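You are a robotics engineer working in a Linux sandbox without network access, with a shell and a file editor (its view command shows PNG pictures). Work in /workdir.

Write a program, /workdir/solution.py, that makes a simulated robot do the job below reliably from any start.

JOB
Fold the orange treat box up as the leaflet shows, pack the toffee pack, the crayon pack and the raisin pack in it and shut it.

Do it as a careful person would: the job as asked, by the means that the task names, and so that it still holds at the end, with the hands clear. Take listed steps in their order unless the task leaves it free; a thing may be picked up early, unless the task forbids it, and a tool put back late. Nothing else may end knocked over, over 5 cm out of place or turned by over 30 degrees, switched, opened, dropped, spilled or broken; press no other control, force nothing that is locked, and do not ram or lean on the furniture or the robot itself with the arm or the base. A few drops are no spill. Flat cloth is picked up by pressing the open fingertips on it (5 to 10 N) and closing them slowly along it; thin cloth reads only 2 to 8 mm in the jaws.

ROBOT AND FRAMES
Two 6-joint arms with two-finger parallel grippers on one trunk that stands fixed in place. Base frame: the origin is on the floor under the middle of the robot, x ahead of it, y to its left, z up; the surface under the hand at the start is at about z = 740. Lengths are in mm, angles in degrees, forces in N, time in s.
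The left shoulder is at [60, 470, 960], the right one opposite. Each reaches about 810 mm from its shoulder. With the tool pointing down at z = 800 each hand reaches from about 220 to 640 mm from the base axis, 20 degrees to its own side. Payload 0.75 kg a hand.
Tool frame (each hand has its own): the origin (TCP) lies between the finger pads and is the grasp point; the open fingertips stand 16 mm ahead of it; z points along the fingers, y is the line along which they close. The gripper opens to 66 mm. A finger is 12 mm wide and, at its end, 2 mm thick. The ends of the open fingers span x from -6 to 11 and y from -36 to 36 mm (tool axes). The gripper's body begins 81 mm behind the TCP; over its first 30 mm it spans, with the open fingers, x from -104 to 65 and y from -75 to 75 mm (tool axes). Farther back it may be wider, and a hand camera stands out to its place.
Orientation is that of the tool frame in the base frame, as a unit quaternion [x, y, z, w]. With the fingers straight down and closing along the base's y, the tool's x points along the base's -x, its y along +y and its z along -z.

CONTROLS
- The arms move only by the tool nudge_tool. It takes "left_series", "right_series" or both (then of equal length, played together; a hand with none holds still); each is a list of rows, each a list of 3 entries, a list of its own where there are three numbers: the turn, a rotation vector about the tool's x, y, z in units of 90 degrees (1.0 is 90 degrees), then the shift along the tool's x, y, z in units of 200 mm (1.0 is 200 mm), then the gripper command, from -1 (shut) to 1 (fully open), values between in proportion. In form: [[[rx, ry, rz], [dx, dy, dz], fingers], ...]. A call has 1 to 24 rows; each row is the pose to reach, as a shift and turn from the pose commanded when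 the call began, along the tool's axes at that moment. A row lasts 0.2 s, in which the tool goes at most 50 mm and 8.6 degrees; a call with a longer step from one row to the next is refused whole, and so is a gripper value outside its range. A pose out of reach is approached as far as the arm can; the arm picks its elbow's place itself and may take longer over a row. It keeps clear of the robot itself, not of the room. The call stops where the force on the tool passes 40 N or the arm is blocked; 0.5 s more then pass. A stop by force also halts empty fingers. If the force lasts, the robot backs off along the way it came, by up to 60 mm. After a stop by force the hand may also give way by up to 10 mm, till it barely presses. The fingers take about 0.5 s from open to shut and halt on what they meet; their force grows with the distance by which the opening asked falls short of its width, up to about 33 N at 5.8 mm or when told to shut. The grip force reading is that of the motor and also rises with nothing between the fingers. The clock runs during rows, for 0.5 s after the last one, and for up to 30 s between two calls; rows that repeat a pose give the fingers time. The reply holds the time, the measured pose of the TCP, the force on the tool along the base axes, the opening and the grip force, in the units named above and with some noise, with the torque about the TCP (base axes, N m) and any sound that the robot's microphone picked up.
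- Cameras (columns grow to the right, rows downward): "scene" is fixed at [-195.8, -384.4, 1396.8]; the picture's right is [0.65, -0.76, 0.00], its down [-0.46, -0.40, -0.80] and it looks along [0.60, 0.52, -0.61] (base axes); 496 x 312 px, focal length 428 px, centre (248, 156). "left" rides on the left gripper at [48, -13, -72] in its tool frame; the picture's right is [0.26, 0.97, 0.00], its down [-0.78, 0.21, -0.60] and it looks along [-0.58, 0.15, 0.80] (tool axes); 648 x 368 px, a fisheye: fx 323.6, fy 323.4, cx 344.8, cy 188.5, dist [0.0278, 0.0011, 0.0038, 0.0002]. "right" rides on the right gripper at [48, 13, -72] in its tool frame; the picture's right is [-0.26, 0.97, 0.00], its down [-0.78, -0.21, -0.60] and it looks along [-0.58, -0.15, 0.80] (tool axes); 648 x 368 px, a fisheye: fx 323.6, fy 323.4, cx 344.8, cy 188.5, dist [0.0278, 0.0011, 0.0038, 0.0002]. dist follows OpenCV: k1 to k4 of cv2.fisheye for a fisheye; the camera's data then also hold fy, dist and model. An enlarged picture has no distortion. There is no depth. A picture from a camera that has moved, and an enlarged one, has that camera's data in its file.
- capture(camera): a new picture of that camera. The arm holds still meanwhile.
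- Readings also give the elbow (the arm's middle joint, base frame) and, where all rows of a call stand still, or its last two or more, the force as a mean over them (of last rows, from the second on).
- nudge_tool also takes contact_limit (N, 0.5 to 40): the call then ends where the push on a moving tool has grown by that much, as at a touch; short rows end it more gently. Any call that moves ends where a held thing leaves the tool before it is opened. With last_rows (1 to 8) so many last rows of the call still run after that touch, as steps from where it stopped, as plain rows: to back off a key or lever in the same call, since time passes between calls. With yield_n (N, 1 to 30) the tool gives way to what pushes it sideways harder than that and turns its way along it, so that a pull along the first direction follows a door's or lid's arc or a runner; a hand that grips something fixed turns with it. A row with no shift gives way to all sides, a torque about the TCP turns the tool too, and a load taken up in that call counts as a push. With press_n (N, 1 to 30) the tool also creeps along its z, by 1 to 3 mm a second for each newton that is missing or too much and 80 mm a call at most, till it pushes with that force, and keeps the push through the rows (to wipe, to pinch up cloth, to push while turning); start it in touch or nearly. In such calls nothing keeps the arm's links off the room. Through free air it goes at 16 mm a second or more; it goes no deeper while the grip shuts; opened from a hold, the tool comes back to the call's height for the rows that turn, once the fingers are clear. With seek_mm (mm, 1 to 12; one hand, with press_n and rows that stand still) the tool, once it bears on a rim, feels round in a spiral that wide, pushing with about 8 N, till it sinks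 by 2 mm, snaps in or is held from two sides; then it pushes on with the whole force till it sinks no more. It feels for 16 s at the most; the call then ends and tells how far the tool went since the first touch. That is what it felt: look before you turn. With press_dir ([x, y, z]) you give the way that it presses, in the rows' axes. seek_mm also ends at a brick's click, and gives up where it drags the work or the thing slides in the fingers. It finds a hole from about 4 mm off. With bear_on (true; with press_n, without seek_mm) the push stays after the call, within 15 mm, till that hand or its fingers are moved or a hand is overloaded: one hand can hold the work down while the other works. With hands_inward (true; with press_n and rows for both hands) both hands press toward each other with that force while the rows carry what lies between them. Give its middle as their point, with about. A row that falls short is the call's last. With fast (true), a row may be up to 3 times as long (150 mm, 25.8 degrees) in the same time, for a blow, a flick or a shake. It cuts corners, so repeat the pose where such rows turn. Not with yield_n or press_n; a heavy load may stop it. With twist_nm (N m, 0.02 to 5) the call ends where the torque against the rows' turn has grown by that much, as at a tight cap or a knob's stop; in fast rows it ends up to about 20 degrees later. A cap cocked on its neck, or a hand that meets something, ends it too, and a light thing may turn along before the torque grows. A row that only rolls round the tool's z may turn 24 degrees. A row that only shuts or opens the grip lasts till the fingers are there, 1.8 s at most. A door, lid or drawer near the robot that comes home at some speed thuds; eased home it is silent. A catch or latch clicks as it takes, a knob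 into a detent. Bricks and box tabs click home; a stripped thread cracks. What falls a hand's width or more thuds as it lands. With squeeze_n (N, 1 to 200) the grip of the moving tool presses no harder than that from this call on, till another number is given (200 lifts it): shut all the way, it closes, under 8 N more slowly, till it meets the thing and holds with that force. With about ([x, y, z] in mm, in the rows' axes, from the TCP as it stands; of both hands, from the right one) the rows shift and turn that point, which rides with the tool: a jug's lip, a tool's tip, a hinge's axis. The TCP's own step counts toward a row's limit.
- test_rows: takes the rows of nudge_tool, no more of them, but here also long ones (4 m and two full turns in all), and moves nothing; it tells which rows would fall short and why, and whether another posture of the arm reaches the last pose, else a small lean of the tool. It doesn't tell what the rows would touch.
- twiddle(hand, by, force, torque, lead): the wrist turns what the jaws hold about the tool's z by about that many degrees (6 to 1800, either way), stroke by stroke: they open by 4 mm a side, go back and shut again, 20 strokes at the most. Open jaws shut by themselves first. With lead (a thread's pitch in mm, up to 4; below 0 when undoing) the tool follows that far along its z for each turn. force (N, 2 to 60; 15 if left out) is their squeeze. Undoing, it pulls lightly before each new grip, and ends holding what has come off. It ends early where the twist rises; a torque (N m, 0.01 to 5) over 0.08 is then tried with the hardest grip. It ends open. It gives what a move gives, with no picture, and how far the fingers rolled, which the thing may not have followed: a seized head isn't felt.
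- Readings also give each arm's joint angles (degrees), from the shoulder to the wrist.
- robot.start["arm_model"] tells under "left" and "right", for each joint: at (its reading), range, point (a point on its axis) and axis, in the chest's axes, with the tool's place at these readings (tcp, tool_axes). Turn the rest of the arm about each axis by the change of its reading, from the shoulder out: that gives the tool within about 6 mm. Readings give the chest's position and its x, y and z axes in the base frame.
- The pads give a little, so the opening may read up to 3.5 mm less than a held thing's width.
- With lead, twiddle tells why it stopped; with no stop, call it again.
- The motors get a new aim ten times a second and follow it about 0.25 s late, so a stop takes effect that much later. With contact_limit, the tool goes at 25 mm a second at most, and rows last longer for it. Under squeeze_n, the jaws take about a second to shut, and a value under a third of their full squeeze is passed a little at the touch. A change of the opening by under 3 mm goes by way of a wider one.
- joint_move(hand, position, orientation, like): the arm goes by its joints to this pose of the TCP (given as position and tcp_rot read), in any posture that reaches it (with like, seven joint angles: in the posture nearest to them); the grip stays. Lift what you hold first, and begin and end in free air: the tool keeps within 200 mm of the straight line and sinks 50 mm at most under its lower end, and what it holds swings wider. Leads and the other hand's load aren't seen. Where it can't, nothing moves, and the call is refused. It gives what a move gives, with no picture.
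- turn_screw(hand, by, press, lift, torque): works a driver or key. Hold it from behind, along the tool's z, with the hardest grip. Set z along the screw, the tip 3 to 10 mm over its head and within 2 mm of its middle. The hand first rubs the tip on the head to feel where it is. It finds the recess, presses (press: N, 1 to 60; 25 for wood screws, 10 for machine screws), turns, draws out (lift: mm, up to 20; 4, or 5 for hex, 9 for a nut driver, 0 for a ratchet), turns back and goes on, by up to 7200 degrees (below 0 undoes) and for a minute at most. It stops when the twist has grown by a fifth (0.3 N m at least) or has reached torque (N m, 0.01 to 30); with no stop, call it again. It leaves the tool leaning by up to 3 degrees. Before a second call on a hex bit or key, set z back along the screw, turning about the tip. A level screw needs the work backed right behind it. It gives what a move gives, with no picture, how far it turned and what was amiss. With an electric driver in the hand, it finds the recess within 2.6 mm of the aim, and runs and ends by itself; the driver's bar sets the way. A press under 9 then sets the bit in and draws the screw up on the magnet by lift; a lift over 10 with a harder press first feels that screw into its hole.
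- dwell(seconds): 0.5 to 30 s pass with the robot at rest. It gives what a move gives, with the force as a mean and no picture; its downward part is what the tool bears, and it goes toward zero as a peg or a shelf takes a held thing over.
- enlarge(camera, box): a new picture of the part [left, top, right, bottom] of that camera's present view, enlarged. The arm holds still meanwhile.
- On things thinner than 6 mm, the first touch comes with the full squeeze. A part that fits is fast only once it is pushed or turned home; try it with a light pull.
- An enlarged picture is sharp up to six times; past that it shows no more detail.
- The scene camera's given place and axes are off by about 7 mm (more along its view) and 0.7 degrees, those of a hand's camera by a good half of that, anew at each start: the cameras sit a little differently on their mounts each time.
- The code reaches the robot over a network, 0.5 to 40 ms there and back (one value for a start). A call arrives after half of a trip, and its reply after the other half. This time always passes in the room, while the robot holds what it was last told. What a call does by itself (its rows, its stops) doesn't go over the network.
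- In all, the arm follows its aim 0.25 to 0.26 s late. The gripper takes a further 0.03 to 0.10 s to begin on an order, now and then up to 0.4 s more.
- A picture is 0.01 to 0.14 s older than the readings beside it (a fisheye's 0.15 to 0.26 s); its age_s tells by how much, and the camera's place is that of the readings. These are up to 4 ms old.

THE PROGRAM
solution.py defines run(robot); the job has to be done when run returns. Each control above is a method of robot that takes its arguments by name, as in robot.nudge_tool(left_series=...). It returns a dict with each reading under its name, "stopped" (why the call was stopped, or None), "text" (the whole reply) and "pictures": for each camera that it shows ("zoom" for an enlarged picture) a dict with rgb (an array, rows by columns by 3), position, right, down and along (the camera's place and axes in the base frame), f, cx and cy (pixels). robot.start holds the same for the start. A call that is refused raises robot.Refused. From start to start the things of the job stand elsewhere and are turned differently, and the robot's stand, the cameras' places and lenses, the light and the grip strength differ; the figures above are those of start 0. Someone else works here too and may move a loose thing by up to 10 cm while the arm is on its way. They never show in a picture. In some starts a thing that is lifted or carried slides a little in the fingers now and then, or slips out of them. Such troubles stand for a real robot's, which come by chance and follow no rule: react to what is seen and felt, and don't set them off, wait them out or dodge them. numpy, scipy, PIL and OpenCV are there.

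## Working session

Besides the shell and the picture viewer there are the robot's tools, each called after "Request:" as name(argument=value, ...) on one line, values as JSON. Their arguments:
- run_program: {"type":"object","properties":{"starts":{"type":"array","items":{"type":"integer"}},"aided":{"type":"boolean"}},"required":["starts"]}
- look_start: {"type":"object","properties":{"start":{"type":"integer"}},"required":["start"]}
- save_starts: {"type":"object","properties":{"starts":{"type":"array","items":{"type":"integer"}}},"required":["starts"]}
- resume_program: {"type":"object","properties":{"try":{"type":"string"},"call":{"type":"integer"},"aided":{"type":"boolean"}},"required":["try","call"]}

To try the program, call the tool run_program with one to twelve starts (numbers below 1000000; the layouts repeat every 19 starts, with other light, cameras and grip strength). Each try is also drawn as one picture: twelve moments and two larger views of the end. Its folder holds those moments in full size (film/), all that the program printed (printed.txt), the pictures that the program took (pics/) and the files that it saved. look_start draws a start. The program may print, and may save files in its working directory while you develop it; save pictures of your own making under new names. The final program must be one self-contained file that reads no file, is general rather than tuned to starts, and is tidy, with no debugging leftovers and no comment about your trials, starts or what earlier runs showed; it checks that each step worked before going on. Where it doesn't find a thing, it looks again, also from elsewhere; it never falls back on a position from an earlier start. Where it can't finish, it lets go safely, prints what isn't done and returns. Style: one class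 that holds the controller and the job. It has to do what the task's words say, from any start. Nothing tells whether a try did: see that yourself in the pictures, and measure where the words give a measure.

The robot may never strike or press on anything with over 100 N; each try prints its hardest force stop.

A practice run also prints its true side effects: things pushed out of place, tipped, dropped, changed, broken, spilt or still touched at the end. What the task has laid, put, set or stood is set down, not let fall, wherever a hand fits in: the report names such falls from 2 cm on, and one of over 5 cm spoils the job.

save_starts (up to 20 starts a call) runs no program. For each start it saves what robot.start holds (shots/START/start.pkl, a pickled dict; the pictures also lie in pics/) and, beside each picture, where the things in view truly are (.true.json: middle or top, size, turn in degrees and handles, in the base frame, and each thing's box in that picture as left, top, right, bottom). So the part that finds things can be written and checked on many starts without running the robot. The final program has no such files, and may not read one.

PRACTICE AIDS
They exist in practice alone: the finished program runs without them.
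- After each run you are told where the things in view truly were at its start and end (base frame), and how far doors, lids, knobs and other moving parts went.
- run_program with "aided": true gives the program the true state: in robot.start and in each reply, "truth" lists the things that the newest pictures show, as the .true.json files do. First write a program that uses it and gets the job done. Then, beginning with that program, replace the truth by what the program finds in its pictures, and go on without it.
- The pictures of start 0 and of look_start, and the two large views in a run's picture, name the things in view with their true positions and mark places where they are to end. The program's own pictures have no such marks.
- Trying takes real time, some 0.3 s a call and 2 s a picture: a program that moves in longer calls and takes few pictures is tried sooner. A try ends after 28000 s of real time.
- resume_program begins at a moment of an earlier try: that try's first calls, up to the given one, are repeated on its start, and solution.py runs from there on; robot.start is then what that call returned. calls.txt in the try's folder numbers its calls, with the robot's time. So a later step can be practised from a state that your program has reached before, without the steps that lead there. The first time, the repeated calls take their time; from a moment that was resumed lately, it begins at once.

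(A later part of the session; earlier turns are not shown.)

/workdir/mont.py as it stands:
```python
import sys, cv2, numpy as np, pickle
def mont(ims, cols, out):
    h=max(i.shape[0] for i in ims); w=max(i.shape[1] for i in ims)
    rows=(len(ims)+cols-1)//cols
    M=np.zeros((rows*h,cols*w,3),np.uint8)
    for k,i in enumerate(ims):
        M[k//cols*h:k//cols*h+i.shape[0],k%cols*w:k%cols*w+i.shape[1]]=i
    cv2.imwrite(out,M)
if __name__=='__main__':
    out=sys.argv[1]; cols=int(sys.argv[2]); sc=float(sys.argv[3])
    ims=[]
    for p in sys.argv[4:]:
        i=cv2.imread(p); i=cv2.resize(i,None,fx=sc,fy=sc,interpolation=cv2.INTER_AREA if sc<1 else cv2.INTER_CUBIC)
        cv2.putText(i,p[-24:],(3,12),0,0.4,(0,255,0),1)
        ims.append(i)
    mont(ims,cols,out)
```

Request:
run_program(starts=[18], aided=true)

```text
start 18: the program ran to its end; ended at 0 s after 6 calls; force stops 0; side effects: none; picture: runs/002_start18/film.png
truly, at the start (base frame, mm): orange treat box middle [406.0, 111.0, 741.0], turned -64.0 degrees; toffee pack middle [359.0, -102.0, 749.0], turned -63.0 degrees; orange treat box inside top [410.0, 113.0, 743.0], turned -64.0 degrees; crayon pack middle [472.0, -165.0, 748.0], turned -81.0 degrees; raisin pack middle [488.0, -102.0, 749.0], turned -63.0 degrees; orange treat box left front ear middle [295.0, 171.0, 741.0], turned to -0.0 degrees (shut 90.0, open 0.0); orange treat box front wall middle [338.0, 79.0, 741.0], turned to 0.0 degrees (shut 90.0, open 0.0); orange treat box left outer wall middle [360.0, 209.0, 741.0], turned to -0.0 degrees (shut 90.0, open 0.0); orange treat box left wall top middle [348.0, 234.0, 741.0], turned to -0.0 degrees (shut 90.0, open 0.0); orange treat box right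 front ear middle [383.0, -13.0, 741.0], turned to -0.0 degrees (shut 90.0, open 0.0); orange treat box left inner wall middle [336.0, 258.0, 741.0], turned to 0.0 degrees (shut 90.0, open 0.0); orange treat box right inner wall middle [477.0, -36.0, 741.0], turned to 0.0 degrees (shut 90.0, open 0.0); mug middle [647.0, -330.0, 927.0], turned -160.0 degrees; orange treat box left back ear middle [430.0, 236.0, 741.0], turned to 0.0 degrees (shut 90.0, open 0.0); orange treat box right wall top middle [465.0, -11.0, 741.0], turned to -0.0 degrees (shut 90.0, open 0.0); orange treat box back wall middle [475.0, 144.0, 741.0], turned to -0.0 degrees (shut 90.0, open 0.0)
truly, at the end (base frame, mm): orange treat box middle [406.0, 111.0, 741.0], turned -64.0 degrees; toffee pack middle [359.0, -102.0, 749.0], turned -63.0 degrees; orange treat box inside top [410.0, 113.0, 743.0], turned -64.0 degrees; crayon pack middle [472.0, -165.0, 748.0], turned -81.0 degrees; raisin pack middle [488.0, -102.0, 749.0], turned -63.0 degrees; orange treat box left front ear middle [295.0, 171.0, 741.0], turned to -0.0 degrees (shut 90.0, open 0.0); orange treat box front wall middle [338.0, 79.0, 741.0], turned to 0.0 degrees (shut 90.0, open 0.0); orange treat box left outer wall middle [360.0, 209.0, 741.0], turned to -0.0 degrees (shut 90.0, open 0.0); orange treat box left wall top middle [348.0, 234.0, 741.0], turned to -0.0 degrees (shut 90.0, open 0.0); orange treat box right front ear middle [383.0, -13.0, 741.0], turned to -0.0 degrees (shut 90.0, open 0.0); orange treat box left inner wall middle [336.0, 258.0, 741.0], turned to 0.0 degrees (shut 90.0, open 0.0); orange treat box right inner wall middle [477.0, -36.0, 741.0], turned to 0.0 degrees (shut 90.0, open 0.0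); mug middle [647.0, -330.0, 927.0], turned -160.0 degrees; orange treat box left back ear middle [430.0, 236.0, 741.0], turned to 0.0 degrees (shut 90.0, open 0.0); orange treat box right wall top middle [465.0, -11.0, 741.0], turned to -0.0 degrees (shut 90.0, open 0.0); orange treat box back wall middle [475.0, 144.0, 741.0], turned to -0.0 degrees (shut 90.0, open 0.0)
truly, parts that move: orange treat box left front ear turns from 90 (shut) to 0 (open) degrees: -0 at the start, -0 to -0 on the way, -0 at the end; orange treat box front wall turns from 90 (shut) to 0 (open) degrees: 0 at the start, 0 to 0 on the way, 0 at the end; orange treat box left outer wall turns from 90 (shut) to 0 (open) degrees: -0 at the start, -0 to -0 on the way, -0 at the end; orange treat box left wall top turns from 90 (shut) to 0 (open) degrees: -0 at the start, -0 to -0 on the way, -0 at the end; orange treat box right front ear turns from 90 (shut) to 0 (open) degrees: -0 at the start, -0 to -0 on the way, -0 at the end; orange treat box left inner wall turns from 90 (shut) to 0 (open) degrees: 0 at the start, 0 to 0 on the way, 0 at the end; orange treat box right inner wall turns from 90 (shut) to 0 (open) degrees: 0 at the start, 0 to 0 on the way, 0 at the end; orange treat box left back ear turns from 90 (shut) to 0 (open) degrees: 0 at the start, 0 to 0 on the way, 0 at the end
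ize': [30.0, 70.0, 17.0], 'yaw': -81.0, 'tilt': 0, 'foot_top_z': [740.0, 757.0]}, {'name': 'raisin pack', 'centre': [488.0, -102.0, 749.0], 'size': [34.0, 50.0, 18.0], 'yaw': -63.0, 'tilt': 0, 'foot_top_z': [740.0, 758.0]}, {'name': 'orange treat box left front ear', 'centre': [295.0, 171.0, 741.0], 'handles': [[291.0, 189.0, 741.0]], 'moves': 'turns', 'axis': [0.9, 0.43, 0.0], 'pivot': [303.0, 150.0, 741.0], 'now': -0.0, 'shut_open': [90.0, 0.0]}, {'name': 'orange treat box front wall', 'centre': [338.0, 79.0, 741.0], 'moves': 'turns', 'axis': [-0.43, 0.9, 0.0], 'pivot': [360.0, 89.0, 741.0], 'now': 0.0, 'shut_open': [90.0, 0.0]}, {'name': 'orange treat box left outer wall', 'centre': [360.0, 209.0, 741.0], 'moves': 'turns', 'axis': [0.9, 0.43, 0.0], 'pivot': [371.0, 187.0, 741.0], 'now': -0.0, 'shut_open': [90.0, 0.0]}, {'name': 'orange treat box left wall top', 'centre': [348.0, 234.0, 741.0], 'moves': 'turns', 'axis': [0.9, 0.43, 0.0], 'pivot': [349.0, 231.0, 741.0], 'now': -0.0, 'shut_open': [90.0, 0.0]}, {'name': 'orange treat box right front ear', 'centre': [383.0, -13.0, 741.0], 'handles': [[394.0, -27.0, 741.0]], 'moves': 'turns', 'axis': [-0.9, -0.43, 0.0], 'pivot': [372.0, 6.0, 741.0], 'now': -0.0, 'shut_open': [90.0, 0.0]}, {'name': 'orange treat box left inner wall', 'centre': [336.0, 258.0, 741.0], 'handles': [[329.0, 273.0, 741.0]], 'moves': 'turns', 'axis': [0.9, 0.43, 0.0], 'pivot': [346.0, 237.0, 741.0], 'now': 0.0, 'shut_open': [90.0, 0.0]}, {'name': 'orange treat box right inner wall', 'centre': [477.0, -36.0, 741.0], 'handles': [[484.0, -50.0, 741.0]], 'moves': 'turns', 'axis': [-0.9, -0.43, 0.0], 'pivot': [466.0, -14.0, 741.0], 'now': 0.0, 'shut_open': [90.0, 0.0]}, {'name': 'mug', 'centre': [647.0, -330.0, 927.0], 'size': [116.0, 78.0, 95.0], 'yaw':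 -160.0, 'tilt': 0, 'foot_top_z': [880.0, 975.0], 'handles': [[597.0, -348.0, 935.0]]}, {'name': 'orange treat box left back ear', 'centre': [430.0, 236.0, 741.0], 'handles': [[419.0, 250.0, 741.0]], 'moves': 'turns', 'axis': [0.9, 0.43, 0.0], 'pivot': [441.0, 217.0, 741.0], 'now': 0.0, 'shut_open': [90.0, 0.0]}, {'name': 'orange treat box right wall top', 'centre': [465.0, -11.0, 741.0], 'moves': 'turns', 'axis': [-0.9, -0.43, 0.0], 'pivot': [463.0, -8.0, 741.0], 'now': -0.0, 'shut_open': [90.0, 0.0]}, {'name': 'orange treat box back wall', 'centre': [475.0, 144.0, 741.0], 'moves': 'turns', 'axis': [0.43, -0.9, 0.0], 'pivot': [453.0, 134.0, 741.0], 'now': -0.0, 'shut_open': [90.0, 0.0]}]
```

```bash
cd /workdir; ls -R runs/002_start18 | head -60; cat runs/002_start18/calls.txt; python3 -c "
import cv2,glob
for f in sorted(glob.glob('runs/002_start18/pics/*.png')): print(f,cv2.imread(f).shape)"; python3 mont.py v/a.png 3 1 runs/002_start18/pics/*zoom*.png
```

```text
runs/002_start18:
calls.txt
film
film.png
pics
printed.txt
solution.py

runs/002_start18/film:
00_0s.png
01_0s.png
02_0s.png
03_0s.png
04_0s.png
05_0s.png
06_0s.png
07_0s.png
08_0s.png
09_0s.png
10_0s.png
11_0s.png

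runs/002_start18/pics:
000_left.json
000_left.png
000_right.json
000_right.png
000_scene.json
000_scene.png
001_zoom.json
001_zoom.png
002_zoom.json
002_zoom.png
003_zoom.json
003_zoom.png
004_zoom.json
004_zoom.png
005_zoom.json
005_zoom.png
006_zoom.json
006_zoom.png
1 0.0 s enlarge
2 0.1 s enlarge
3 0.1 s enlarge
4 0.1 s enlarge
5 0.1 s enlarge
6 0.1 s enlarge
runs/002_start18/pics/000_left.png (368, 648, 3)
runs/002_start18/pics/000_right.png (368, 648, 3)
runs/002_start18/pics/000_scene.png (312, 496, 3)
runs/002_start18/pics/001_zoom.png (312, 496, 3)
runs/002_start18/pics/002_zoom.png (312, 496, 3)
runs/002_start18/pics/003_zoom.png (312, 496, 3)
runs/002_start18/pics/004_zoom.png (312, 496, 3)
runs/002_start18/pics/005_zoom.png (312, 496, 3)
runs/002_start18/pics/006_zoom.png (312, 496, 3)
```

View /workdir/v/a.png

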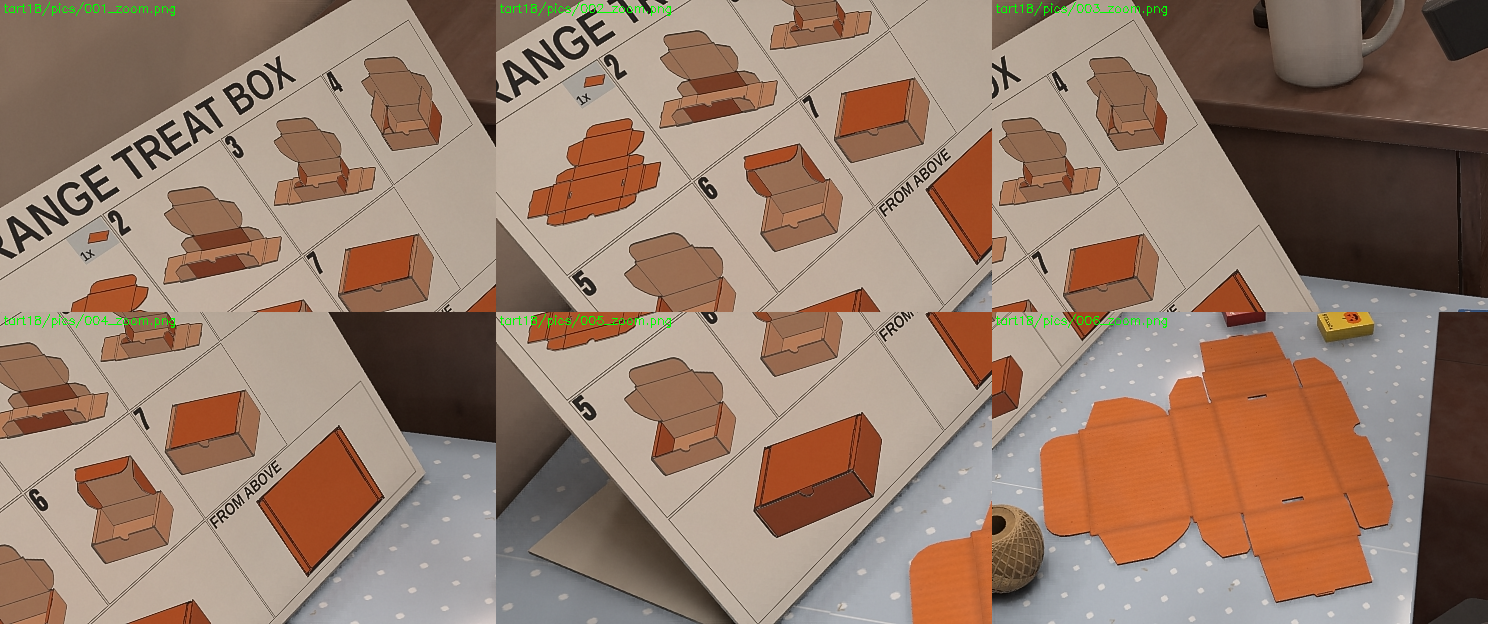

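```bash
cd /workdir; cat > solution.py <<'E'
import numpy as np
def run(robot):
    for c in [(19,105),(60,78),(92,56),(118,38),(45,142),(88,113),(118,87),(86,163),(157,112)]:
        robot.enlarge(camera='scene',box=[max(0,c[0]-32),c[1]-20,max(0,c[0]-32)+64,c[1]+20])
    for c in [(270,225),(275,260),(300,235),(300,185),(230,220),(170,230),(150,200),(235,140),(275,155)]:
        robot.enlarge(camera='scene',box=[max(0,c[0]-40),c[1]-25,max(0,c[0]-40)+80,c[1]+25])
E
```

```text
(no output)
```

Request:
run_program(starts=[18])

```text
start 18: the program ran to its end; ended at 0 s after 18 calls; force stops 0; side effects: none; picture: runs/003_start18/film.png
truly, at the start (base frame, mm): orange treat box middle [406.0, 111.0, 741.0], turned -64.0 degrees; toffee pack middle [359.0, -102.0, 749.0], turned -63.0 degrees; orange treat box inside top [410.0, 113.0, 743.0], turned -64.0 degrees; crayon pack middle [472.0, -165.0, 748.0], turned -81.0 degrees; raisin pack middle [488.0, -102.0, 749.0], turned -63.0 degrees; orange treat box left front ear middle [295.0, 171.0, 741.0], turned to -0.0 degrees (shut 90.0, open 0.0); orange treat box front wall middle [338.0, 79.0, 741.0], turned to 0.0 degrees (shut 90.0, open 0.0); orange treat box left outer wall middle [360.0, 209.0, 741.0], turned to -0.0 degrees (shut 90.0, open 0.0); orange treat box left wall top middle [348.0, 234.0, 741.0], turned to -0.0 degrees (shut 90.0, open 0.0); orange treat box right front ear middle [383.0, -13.0, 741.0], turned to -0.0 degrees (shut 90.0, open 0.0); orange treat box left inner wall middle [336.0, 258.0, 741.0], turned to 0.0 degrees (shut 90.0, open 0.0); orange treat box right inner wall middle [477.0, -36.0, 741.0], turned to 0.0 degrees (shut 90.0, open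 0.0); mug middle [647.0, -330.0, 927.0], turned -160.0 degrees; orange treat box left back ear middle [430.0, 236.0, 741.0], turned to 0.0 degrees (shut 90.0, open 0.0); orange treat box right wall top middle [465.0, -11.0, 741.0], turned to -0.0 degrees (shut 90.0, open 0.0); orange treat box back wall middle [475.0, 144.0, 741.0], turned to -0.0 degrees (shut 90.0, open 0.0)
truly, at the end (base frame, mm): orange treat box middle [406.0, 111.0, 741.0], turned -64.0 degrees; toffee pack middle [359.0, -102.0, 749.0], turned -63.0 degrees; orange treat box inside top [410.0, 113.0, 743.0], turned -64.0 degrees; crayon pack middle [472.0, -165.0, 748.0], turned -81.0 degrees; raisin pack middle [488.0, -102.0, 749.0], turned -63.0 degrees; orange treat box left front ear middle [295.0, 171.0, 741.0], turned to -0.0 degrees (shut 90.0, open 0.0); orange treat box front wall middle [338.0, 79.0, 741.0], turned to 0.0 degrees (shut 90.0, open 0.0); orange treat box left outer wall middle [360.0, 209.0, 741.0], turned to -0.0 degrees (shut 90.0, open 0.0); orange treat box left wall top middle [348.0, 234.0, 741.0], turned to -0.0 degrees (shut 90.0, open 0.0); orange treat box right front ear middle [383.0, -13.0, 741.0], turned to -0.0 degrees (shut 90.0, open 0.0); orange treat box left inner wall middle [336.0, 258.0, 741.0], turned to 0.0 degrees (shut 90.0, open 0.0); orange treat box right inner wall middle [477.0, -36.0, 741.0], turned to 0.0 degrees (shut 90.0, open 0.0); mug middle [647.0, -330.0, 927.0], turned -160.0 degrees; orange treat box left back ear middle [430.0, 236.0, 741.0], turned to 0.0 degrees (shut 90.0, open 0.0); orange treat box right wall top middle [465.0, -11.0, 741.0], turned to -0.0 degrees (shut 90.0, open 0.0); orange treat box back wall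 middle [475.0, 144.0, 741.0], turned to -0.0 degrees (shut 90.0, open 0.0)
truly, parts that move: orange treat box left front ear turns from 90 (shut) to 0 (open) degrees: -0 at the start, -0 to -0 on the way, -0 at the end; orange treat box front wall turns from 90 (shut) to 0 (open) degrees: 0 at the start, 0 to 0 on the way, 0 at the end; orange treat box left outer wall turns from 90 (shut) to 0 (open) degrees: -0 at the start, -0 to -0 on the way, -0 at the end; orange treat box left wall top turns from 90 (shut) to 0 (open) degrees: -0 at the start, -0 to -0 on the way, -0 at the end; orange treat box right front ear turns from 90 (shut) to 0 (open) degrees: -0 at the start, -0 to -0 on the way, -0 at the end; orange treat box left inner wall turns from 90 (shut) to 0 (open) degrees: 0 at the start, 0 to 0 on the way, 0 at the end; orange treat box right inner wall turns from 90 (shut) to 0 (open) degrees: 0 at the start, 0 to 0 on the way, 0 at the end; orange treat box left back ear turns from 90 (shut) to 0 (open) degrees: 0 at the start, 0 to 0 on the way, 0 at the end
```

```bash
cd /workdir; d=$(ls -d runs/* | tail -1); python3 mont.py v/a.png 3 1.2 $d/pics/00[1-9]_zoom.png;  python3 mont.py v/b.png 3 1.2 $d/pics/01*_zoom.png
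```

```text
(no output)
```

View /workdir/v/a.png

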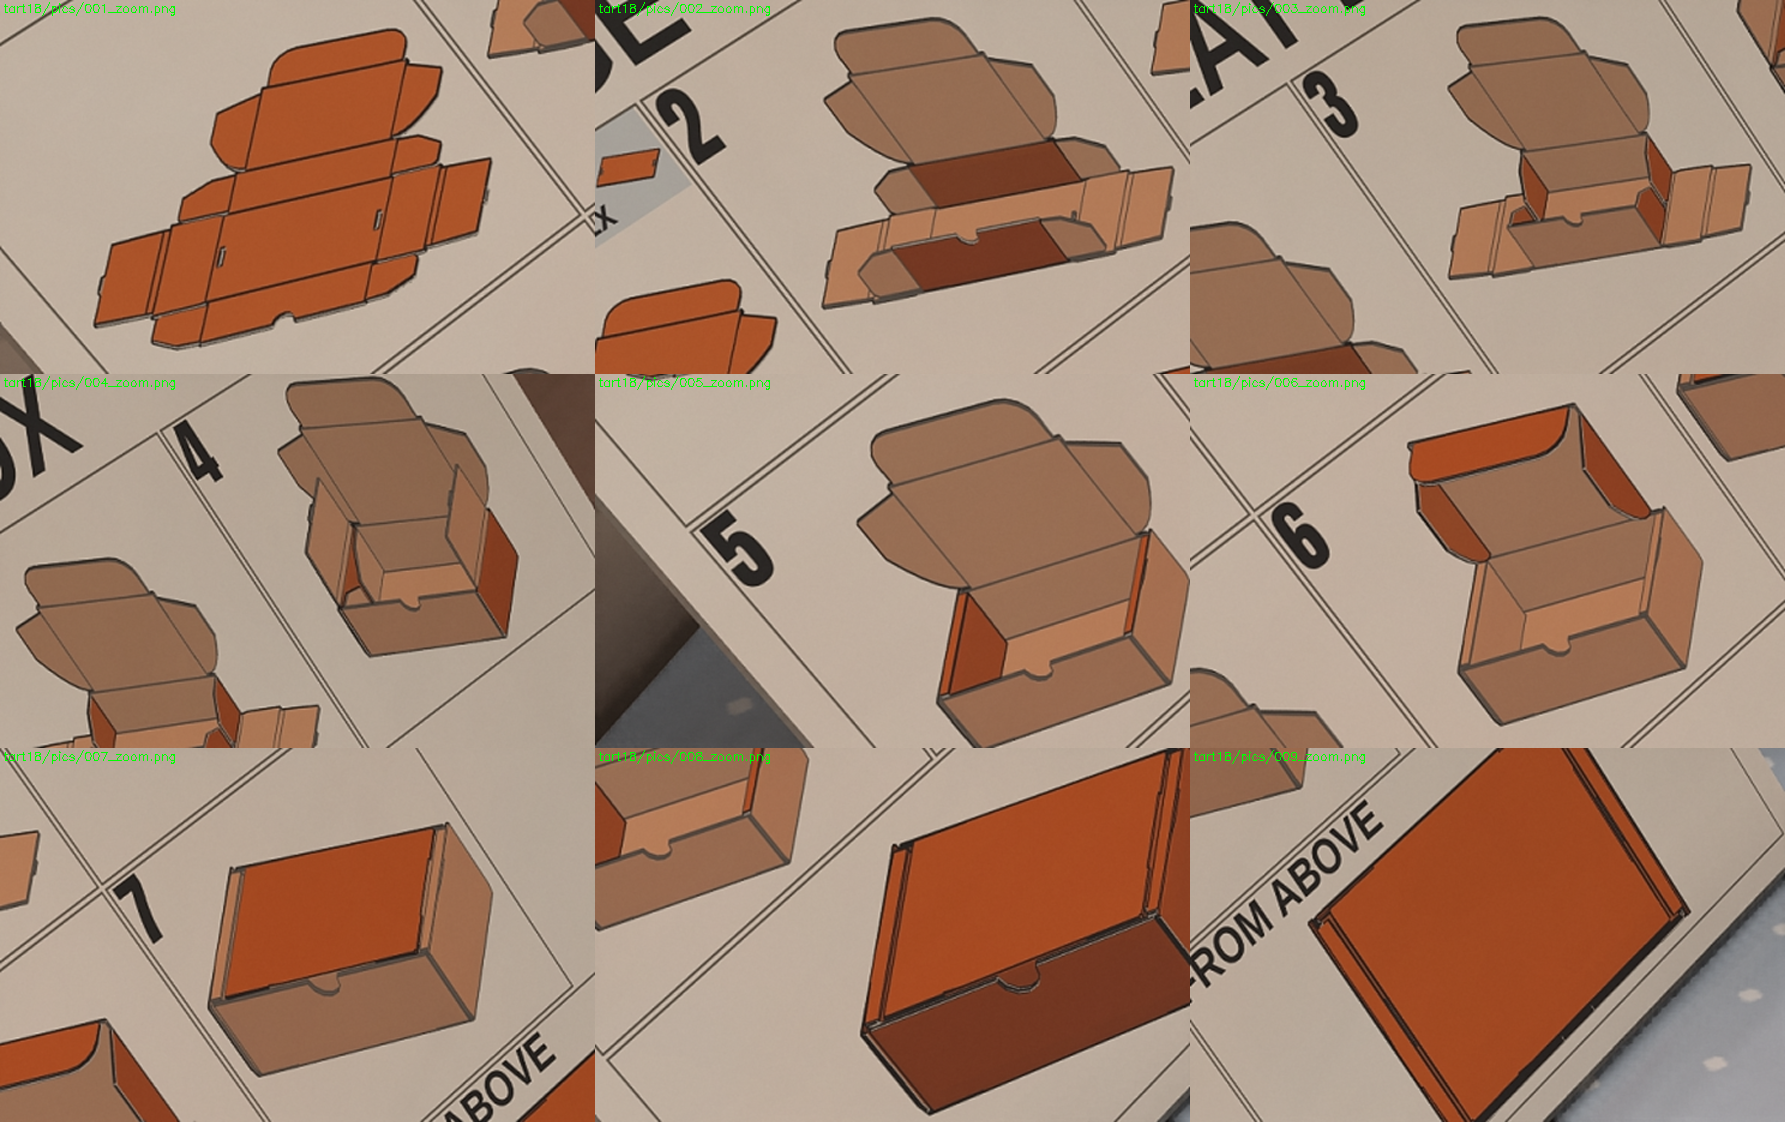

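View /workdir/v/b.png

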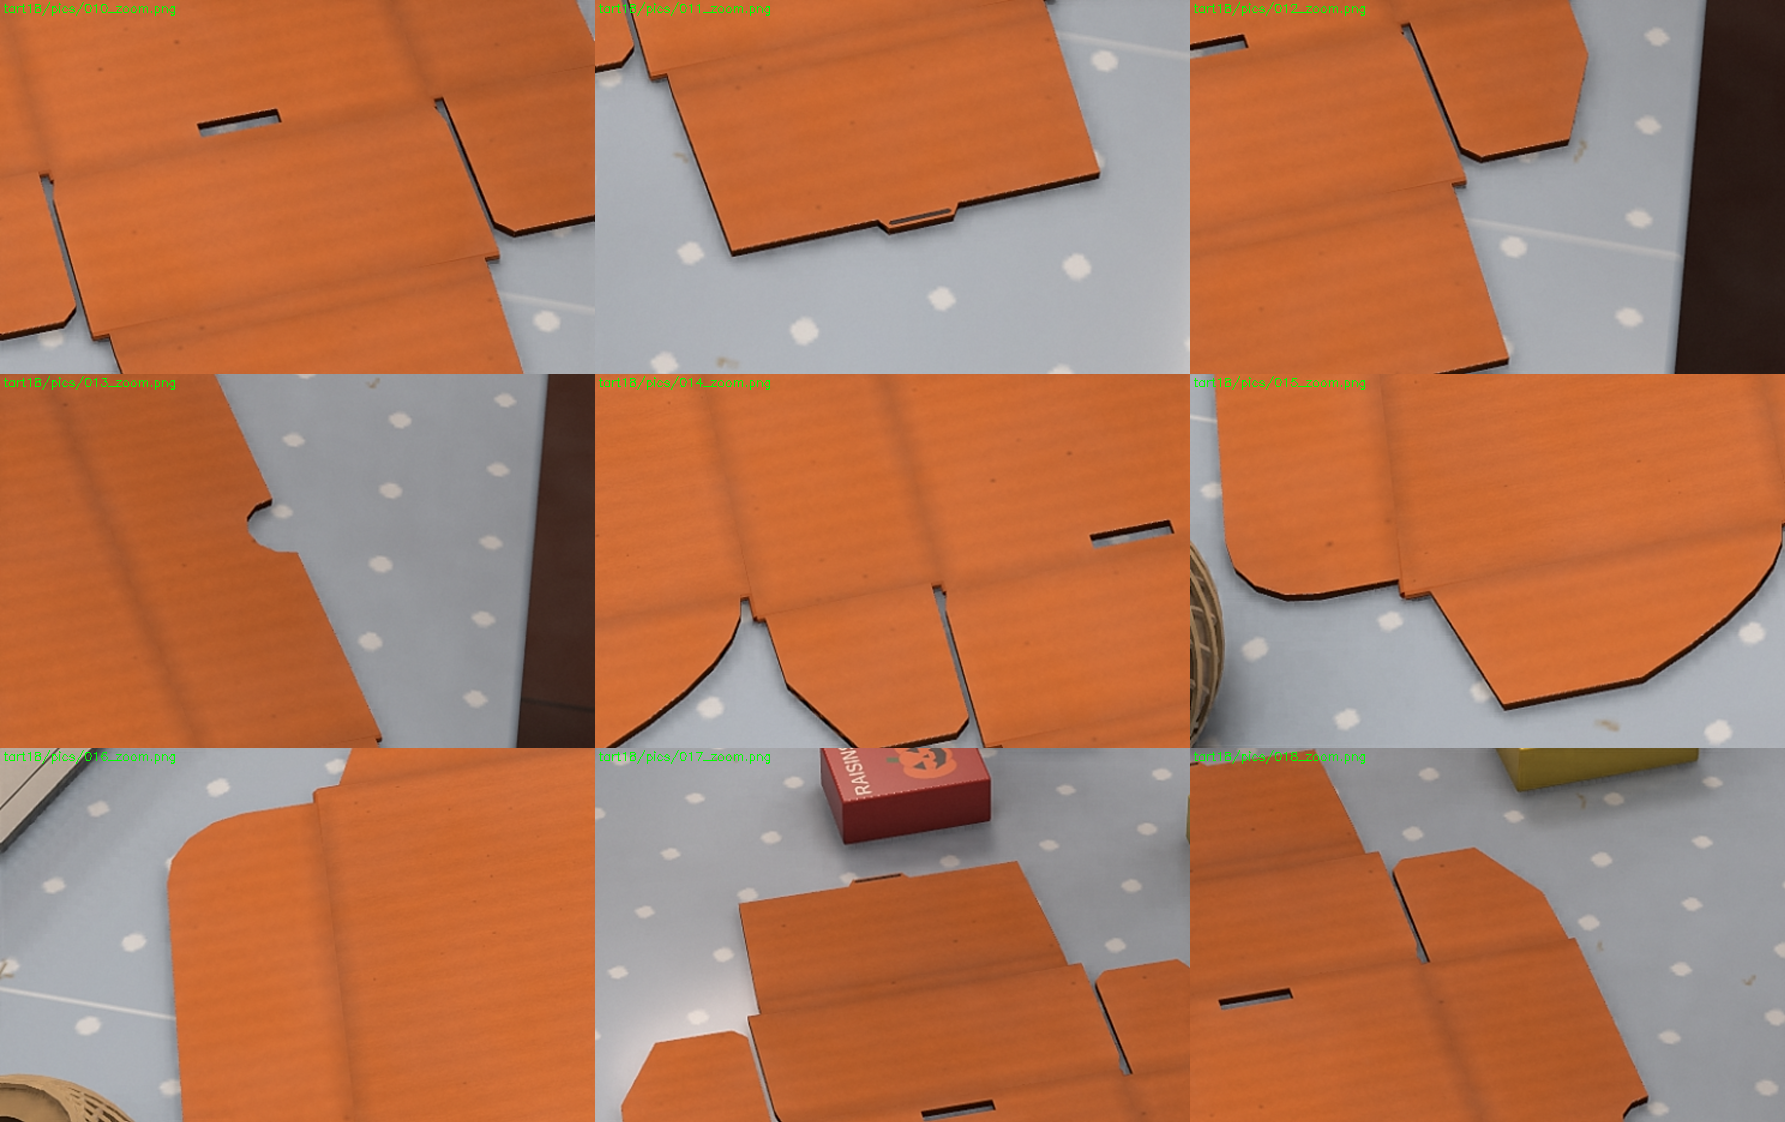

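```bash
cd /workdir; cat > geo.py <<'E'
import json,pickle,numpy as np,collections
A=collections.defaultdict(lambda: collections.defaultdict(list))
for s in range(19):
    T={}
    for c in ['scene','left','right']:
        for t in json.load(open(f'shots/{s}/pics/000_{c}.true.json'))['things']: T[t['name']]=t
    b=T['orange treat box']; c=np.array(b['centre'])
    # refine yaw
    th=np.radians(b['yaw']+90)
    R=np.array([[np.cos(th),np.sin(th),0],[-np.sin(th),np.cos(th),0],[0,0,1]])
    for n,t in T.items():
        if n.startswith('orange'):
            for k in ['centre','pivot','top']:
                if k in t: A[n][k].append(R@(np.array(t[k])-c))
            if 'handles' in t: A[n]['h'].append(R@(np.array(t['handles'][0])-c))
            if 'axis' in t: A[n]['axis'].append(R@np.array(t['axis'])); A[n]['so'].append(t['shut_open'])
        elif 'pack' not in n: print(s,n,t['centre'],t.get('size'))
np.set_printoptions(precision=1,suppress=True)
for n in sorted(A):
    print(n,len(A[n]['centre']),{k:np.mean(v,0).round(2).tolist() for k,v in A[n].items() if len(v)})
E
python3 geo.py
```

```text
0 mug [597.0, -330.0, 927.0] [116.0, 78.0, 95.0]
1 mug [597.0, -330.0, 927.0] [116.0, 78.0, 95.0]
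4 mug [597.0, -330.0, 927.0] [116.0, 78.0, 95.0]
8 mug [597.0, -330.0, 927.0] [116.0, 78.0, 95.0]
12 ball of twine [572.0, 298.0, 776.0] [74.0, 74.0, 72.0]
12 mug [597.0, -330.0, 927.0] [116.0, 78.0, 95.0]
12 tipped twine [420.0, 416.0, 742.0] None
12 handle tip [309.0, 392.0, 746.0] [12.0, 12.0, 31.0]
14 mug [597.0, -330.0, 927.0] [116.0, 78.0, 95.0]
18 mug [647.0, -330.0, 927.0] [116.0, 78.0, 95.0]
orange treat box 19 {'centre': [0.0, 0.0, 0.0]}
orange treat box back wall 18 {'centre': [76.3, 0.08, 0.0], 'pivot': [51.44, 0.09, 0.0], 'axis': [-0.0, -1.0, 0.0], 'so': [90.0, 0.0]}
orange treat box front wall 17 {'centre': [-75.64, 0.06, 0.0], 'pivot': [-51.47, 0.01, 0.0], 'axis': [0.0, 1.0, 0.0], 'so': [90.0, 0.0]}
orange treat box inside 0 {'top': [3.92, 0.03, 2.0]}
orange treat box left back ear 16 {'centre': [74.69, 102.04, 0.0], 'pivot': [76.76, 79.79, 0.0], 'h': [70.75, 119.39, 0.0], 'axis': [1.0, -0.0, 0.0], 'so': [90.0, 0.0]}
orange treat box left front ear 16 {'centre': [-74.59, 102.01, 0.0], 'pivot': [-76.78, 79.89, 0.0], 'h': [-70.78, 119.38, 0.0], 'axis': [1.0, -0.0, 0.0], 'so': [90.0, 0.0]}
orange treat box left inner wall 13 {'centre': [-0.1, 162.65, 0.0], 'pivot': [-0.08, 139.06, 0.0], 'h': [-0.08, 179.13, 0.0], 'axis': [1.0, -0.0, 0.0], 'so': [90.0, 0.0]}
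orange treat box left lid wing 7 {'centre': [151.53, 89.3, 0.0], 'pivot': [148.71, 71.81, 0.0], 'h': [162.5, 103.98, 0.0], 'axis': [1.0, -0.0, 0.0], 'so': [90.0, 0.0]}
orange treat box left outer wall 18 {'centre': [-0.05, 107.92, 0.0], 'pivot': [0.03, 83.18, 0.0], 'axis': [1.0, -0.0, 0.0], 'so': [90.0, 0.0]}
orange treat box left wall top 16 {'centre': [0.09, 135.74, 0.0], 'pivot': [0.04, 132.23, 0.0], 'axis': [1.0, -0.0, 0.0], 'so': [90.0, 0.0]}
orange treat box lid 10 {'centre': [150.53, -0.06, 0.0], 'pivot': [100.41, -0.07, 0.0], 'axis': [-0.0, -1.0, 0.0], 'so': [90.0, 0.0]}
orange treat box right back ear 12 {'centre': [74.35, -102.05, 0.0], 'pivot': [76.62, -80.07, 0.0], 'h': [70.73, -119.32, 0.0], 'axis': [-1.0, 0.0, 0.0], 'so': [90.0, 0.0]}
orange treat box right front ear 13 {'centre': [-74.58, -102.11, 0.0], 'pivot': [-76.69, -80.16, 0.0], 'h': [-70.67, -119.51, 0.0], 'axis': [-1.0, 0.0, 0.0], 'so': [90.0, 0.0]}
orange treat box right inner wall 10 {'centre': [0.31, -163.03, 0.0], 'pivot': [0.2, -138.89, 0.0], 'h': [0.34, -179.03, 0.0], 'axis': [-1.0, -0.0, 0.0], 'so': [90.0, 0.0]}
orange treat box right lid wing 7 {'centre': [151.38, -89.58, 0.0], 'pivot': [148.9, -72.08, 0.0], 'h': [162.79, -104.16, 0.0], 'axis': [-1.0, 0.0, 0.0], 'so': [90.0, 0.0]}
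orange treat box right outer wall 16 {'centre': [0.17, -108.01, 0.0], 'pivot': [0.14, -83.32, 0.0], 'axis': [-1.0, -0.0, 0.0], 'so': [90.0, 0.0]}
orange treat box right wall top 9 {'centre': [0.03, -135.58, 0.0], 'pivot': [-0.15, -132.28, 0.0], 'axis': [-1.0, 0.0, 0.0], 'so': [90.0, 0.0]}
orange treat box tuck flap 1 {'centre': [221.2, -1.3, 0.0], 'pivot': [200.59, -0.95, 0.0], 'h': [234.54, -1.76, 0.0], 'axis': [-0.01, -1.0, 0.0], 'so': [90.0, 0.0]}
```

```bash
cd /workdir; cat > lib.py <<'E'
import json,cv2,numpy as np
def load(p):
    d=json.load(open(p.replace('.png','.json')))
    for k in ['position','right','down','along','dist']:
        if k in d: d[k]=np.array(d[k],float)
    d['rgb']=cv2.imread(p)[:,:,::-1].copy()
    return d
def project(pic,P):
    P=np.asarray(P,float)-pic['position']
    x=P@pic['right'];y=P@pic['down'];z=P@pic['along']
    if pic.get('model')=='fisheye':
        r=np.hypot(x,y)+1e-9; t=np.arctan2(r,z); k=pic['dist']
        td=t*(1+k[0]*t**2+k[1]*t**4+k[2]*t**6+k[3]*t**8)
        return np.stack([pic['cx']+pic['f']*td*x/r,pic['cy']+pic['fy']*td*y/r],-1)
    z=np.maximum(z,1e-6)
    return np.stack([pic['cx']+pic['f']*x/z,pic['cy']+pic.get('fy',pic['f'])*y/z],-1)
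def rect(pic,c,th,xr,yr,res,z):
    # rows: -x (back on top), cols: -y
    xs=np.arange(xr[1],xr[0],-res); ys=np.arange(yr[1],yr[0],-res)
    X,Y=np.meshgrid(xs,ys,indexing='ij')
    t=np.radians(th)
    P=np.stack([c[0]+X*np.cos(t)-Y*np.sin(t),c[1]+X*np.sin(t)+Y*np.cos(t),np.full_like(X,z)],-1)
    uv=project(pic,P).astype(np.float32)-0.5
    im=cv2.remap(pic['rgb'],uv[...,0],uv[...,1],cv2.INTER_CUBIC)
    h,w=pic['rgb'].shape[:2]
    ok=(uv[...,0]>1)&(uv[...,0]<w-2)&(uv[...,1]>1)&(uv[...,1]<h-2)
    return im,ok
E
cat > t.py <<'E'
from lib import *
import glob
print(open('runs/003_start18/pics/010_zoom.json').read())
res=0.3
fs=['runs/002_start18/pics/006_zoom.png']+sorted(glob.glob('runs/003_start18/pics/01*_zoom.png'))
M=None
for f in fs:
    im,ok=rect(load(f),(406,111),26,(-130,270),(-210,210),res,742)
    if M is None: M=im
    M[ok]=im[ok]
M=M[:,:,::-1].copy()
for x in range(-120,270,20):
    r=int((270-x)/res); cv2.line(M,(0,r),(12,r),(0,0,0)); cv2.putText(M,str(x),(14,r+4),0,0.4,(0,0,0))
for y in range(-200,210,20):
    r=int((210-y)/res); cv2.line(M,(r,0),(r,12),(0,0,0)); cv2.putText(M,str(y),(r-10,24),0,0.4,(0,0,0))
cv2.imwrite('v/a.png',M)
E
python3 t.py
```

```text
{"position": [293.2, 706.7, 1397.3], "right": [-0.9806, -0.1958, 0.0], "down": [-0.1316, 0.659, -0.7406], "along": [0.145, -0.7263, -0.672], "f": 2657.4, "cx": 111.6, "cy": -271.8, "age_s": 0.027}
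```

View /workdir/v/a.png

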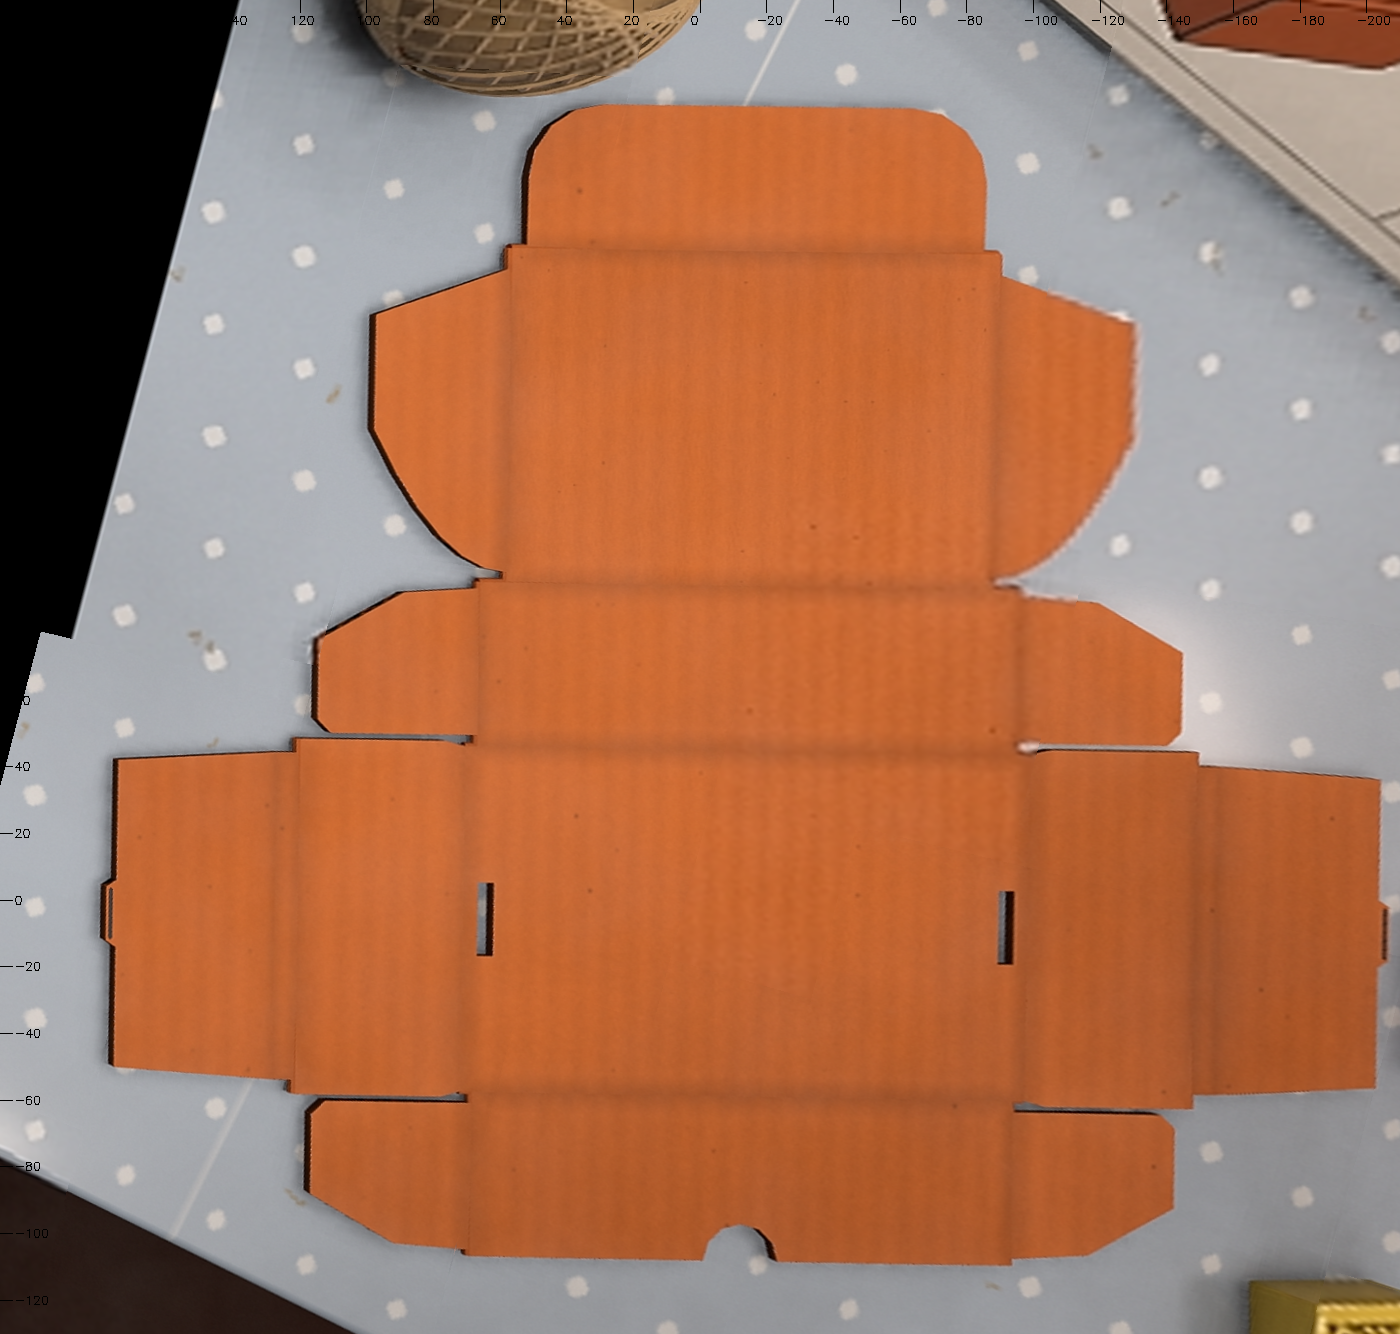

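```bash
cd /workdir; cat > core0.py <<'E'
import numpy as np, cv2, pickle
from scipy.spatial.transform import Rotation as Rot
np.set_printoptions(precision=1,suppress=True,linewidth=200)
DOWN=np.array([[-1.,0,0],[0,1,0],[0,0,-1]])
def Rz(a): return Rot.from_euler('z',a,degrees=True).as_matrix()
def Ry(a): return Rot.from_euler('y',a,degrees=True).as_matrix()
def Rx(a): return Rot.from_euler('x',a,degrees=True).as_matrix()
class C:
    def __init__(s,robot):
        s.r=robot; s.last=robot.start; s.n=0
        s.cmd={h:[np.array(s.last[h+'_position'],float),Rot.from_quat(s.last[h+'_tcp_rot']).as_matrix(),66.] for h in('left','right')}
    def pose(s,h):
        return np.array(s.last[h+'_position'],float),Rot.from_quat(s.last[h+'_tcp_rot']).as_matrix()
    def move(s,h,p=None,R=None,g=None,step=40,**kw):
        p0,R0,g0=s.cmd[h]
        p=p0 if p is None else np.array(p,float); R=R0 if R is None else R; g=g0 if g is None else g
        rv=Rot.from_matrix(R0.T@R).as_rotvec()
        n=int(max(1,np.ceil(np.linalg.norm(p-p0)/step),np.ceil(np.degrees(np.linalg.norm(rv))/8)))
        if n>24:
            s.move(h,(p+p0)/2,R0@Rot.from_rotvec(rv/2).as_matrix(),g,step,**kw); return s.move(h,p,R,g,step,**kw)
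        rows=[[list(rv*k/n/(np.pi/2)),list(R0.T@(p-p0)*k/n/200),g/33-1] for k in range(1,n+1)]
        s.last=s.r.nudge_tool(**{h+'_series':rows},**kw); s.n+=1
        s.cmd[h]=[p,R,g]
        q,Q=s.pose(h)
        print(s.n,h,'cmd',p,'err',q-p,'rot',np.degrees(Rot.from_matrix(Q@R.T).as_rotvec()),'F',s.last[h+'_wrist_force'],'w',s.last[h+'_grip_width'],s.last['stopped'],list(s.last.get('pictures',{})))
        return s.last
E
cat core0.py - > solution.py <<'E'
def run(robot):
    c=C(robot)
    r=c.move('left',[400,110,950],DOWN)
    print(r['text']); print(r.keys())
    robot.capture(camera='left')
    c.move('right',[350,-200,1000],DOWN)
    c.move('left',[400,110,800],DOWN)
    r=robot.capture(camera='left'); print(r['text']); print(r.keys())
    robot.enlarge(camera='scene',box=[150,40,390,220])
    c.move('left',g=0)
    robot.capture(camera='left')
    robot.enlarge(camera='scene',box=[150,40,390,220])
    c.move('left',R=Rz(-90)@DOWN)
    robot.capture(camera='left')
    robot.enlarge(camera='scene',box=[150,40,390,220])
    robot.enlarge(camera='scene',box=[220,130,320,200])
    c.move('left',g=66)
    robot.capture(camera='left')
    robot.enlarge(camera='scene',box=[150,40,390,220])
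    robot.enlarge(camera='scene',box=[220,130,320,200])
    for k in range(8): c.move('left',c.cmd['left'][0]+[2,0,0])
    for k in range(8): c.move('left',c.cmd['left'][0]+[-2,0,0])
    for k in range(6): c.move('left',c.cmd['left'][0]+[0,2,0])
    for k in range(6): c.move('left',c.cmd['left'][0]+[0,0,2])
    for k in range(8): c.move('left',c.cmd['left'][0]+[0,0,-2])
E
```

```text
(no output)
```

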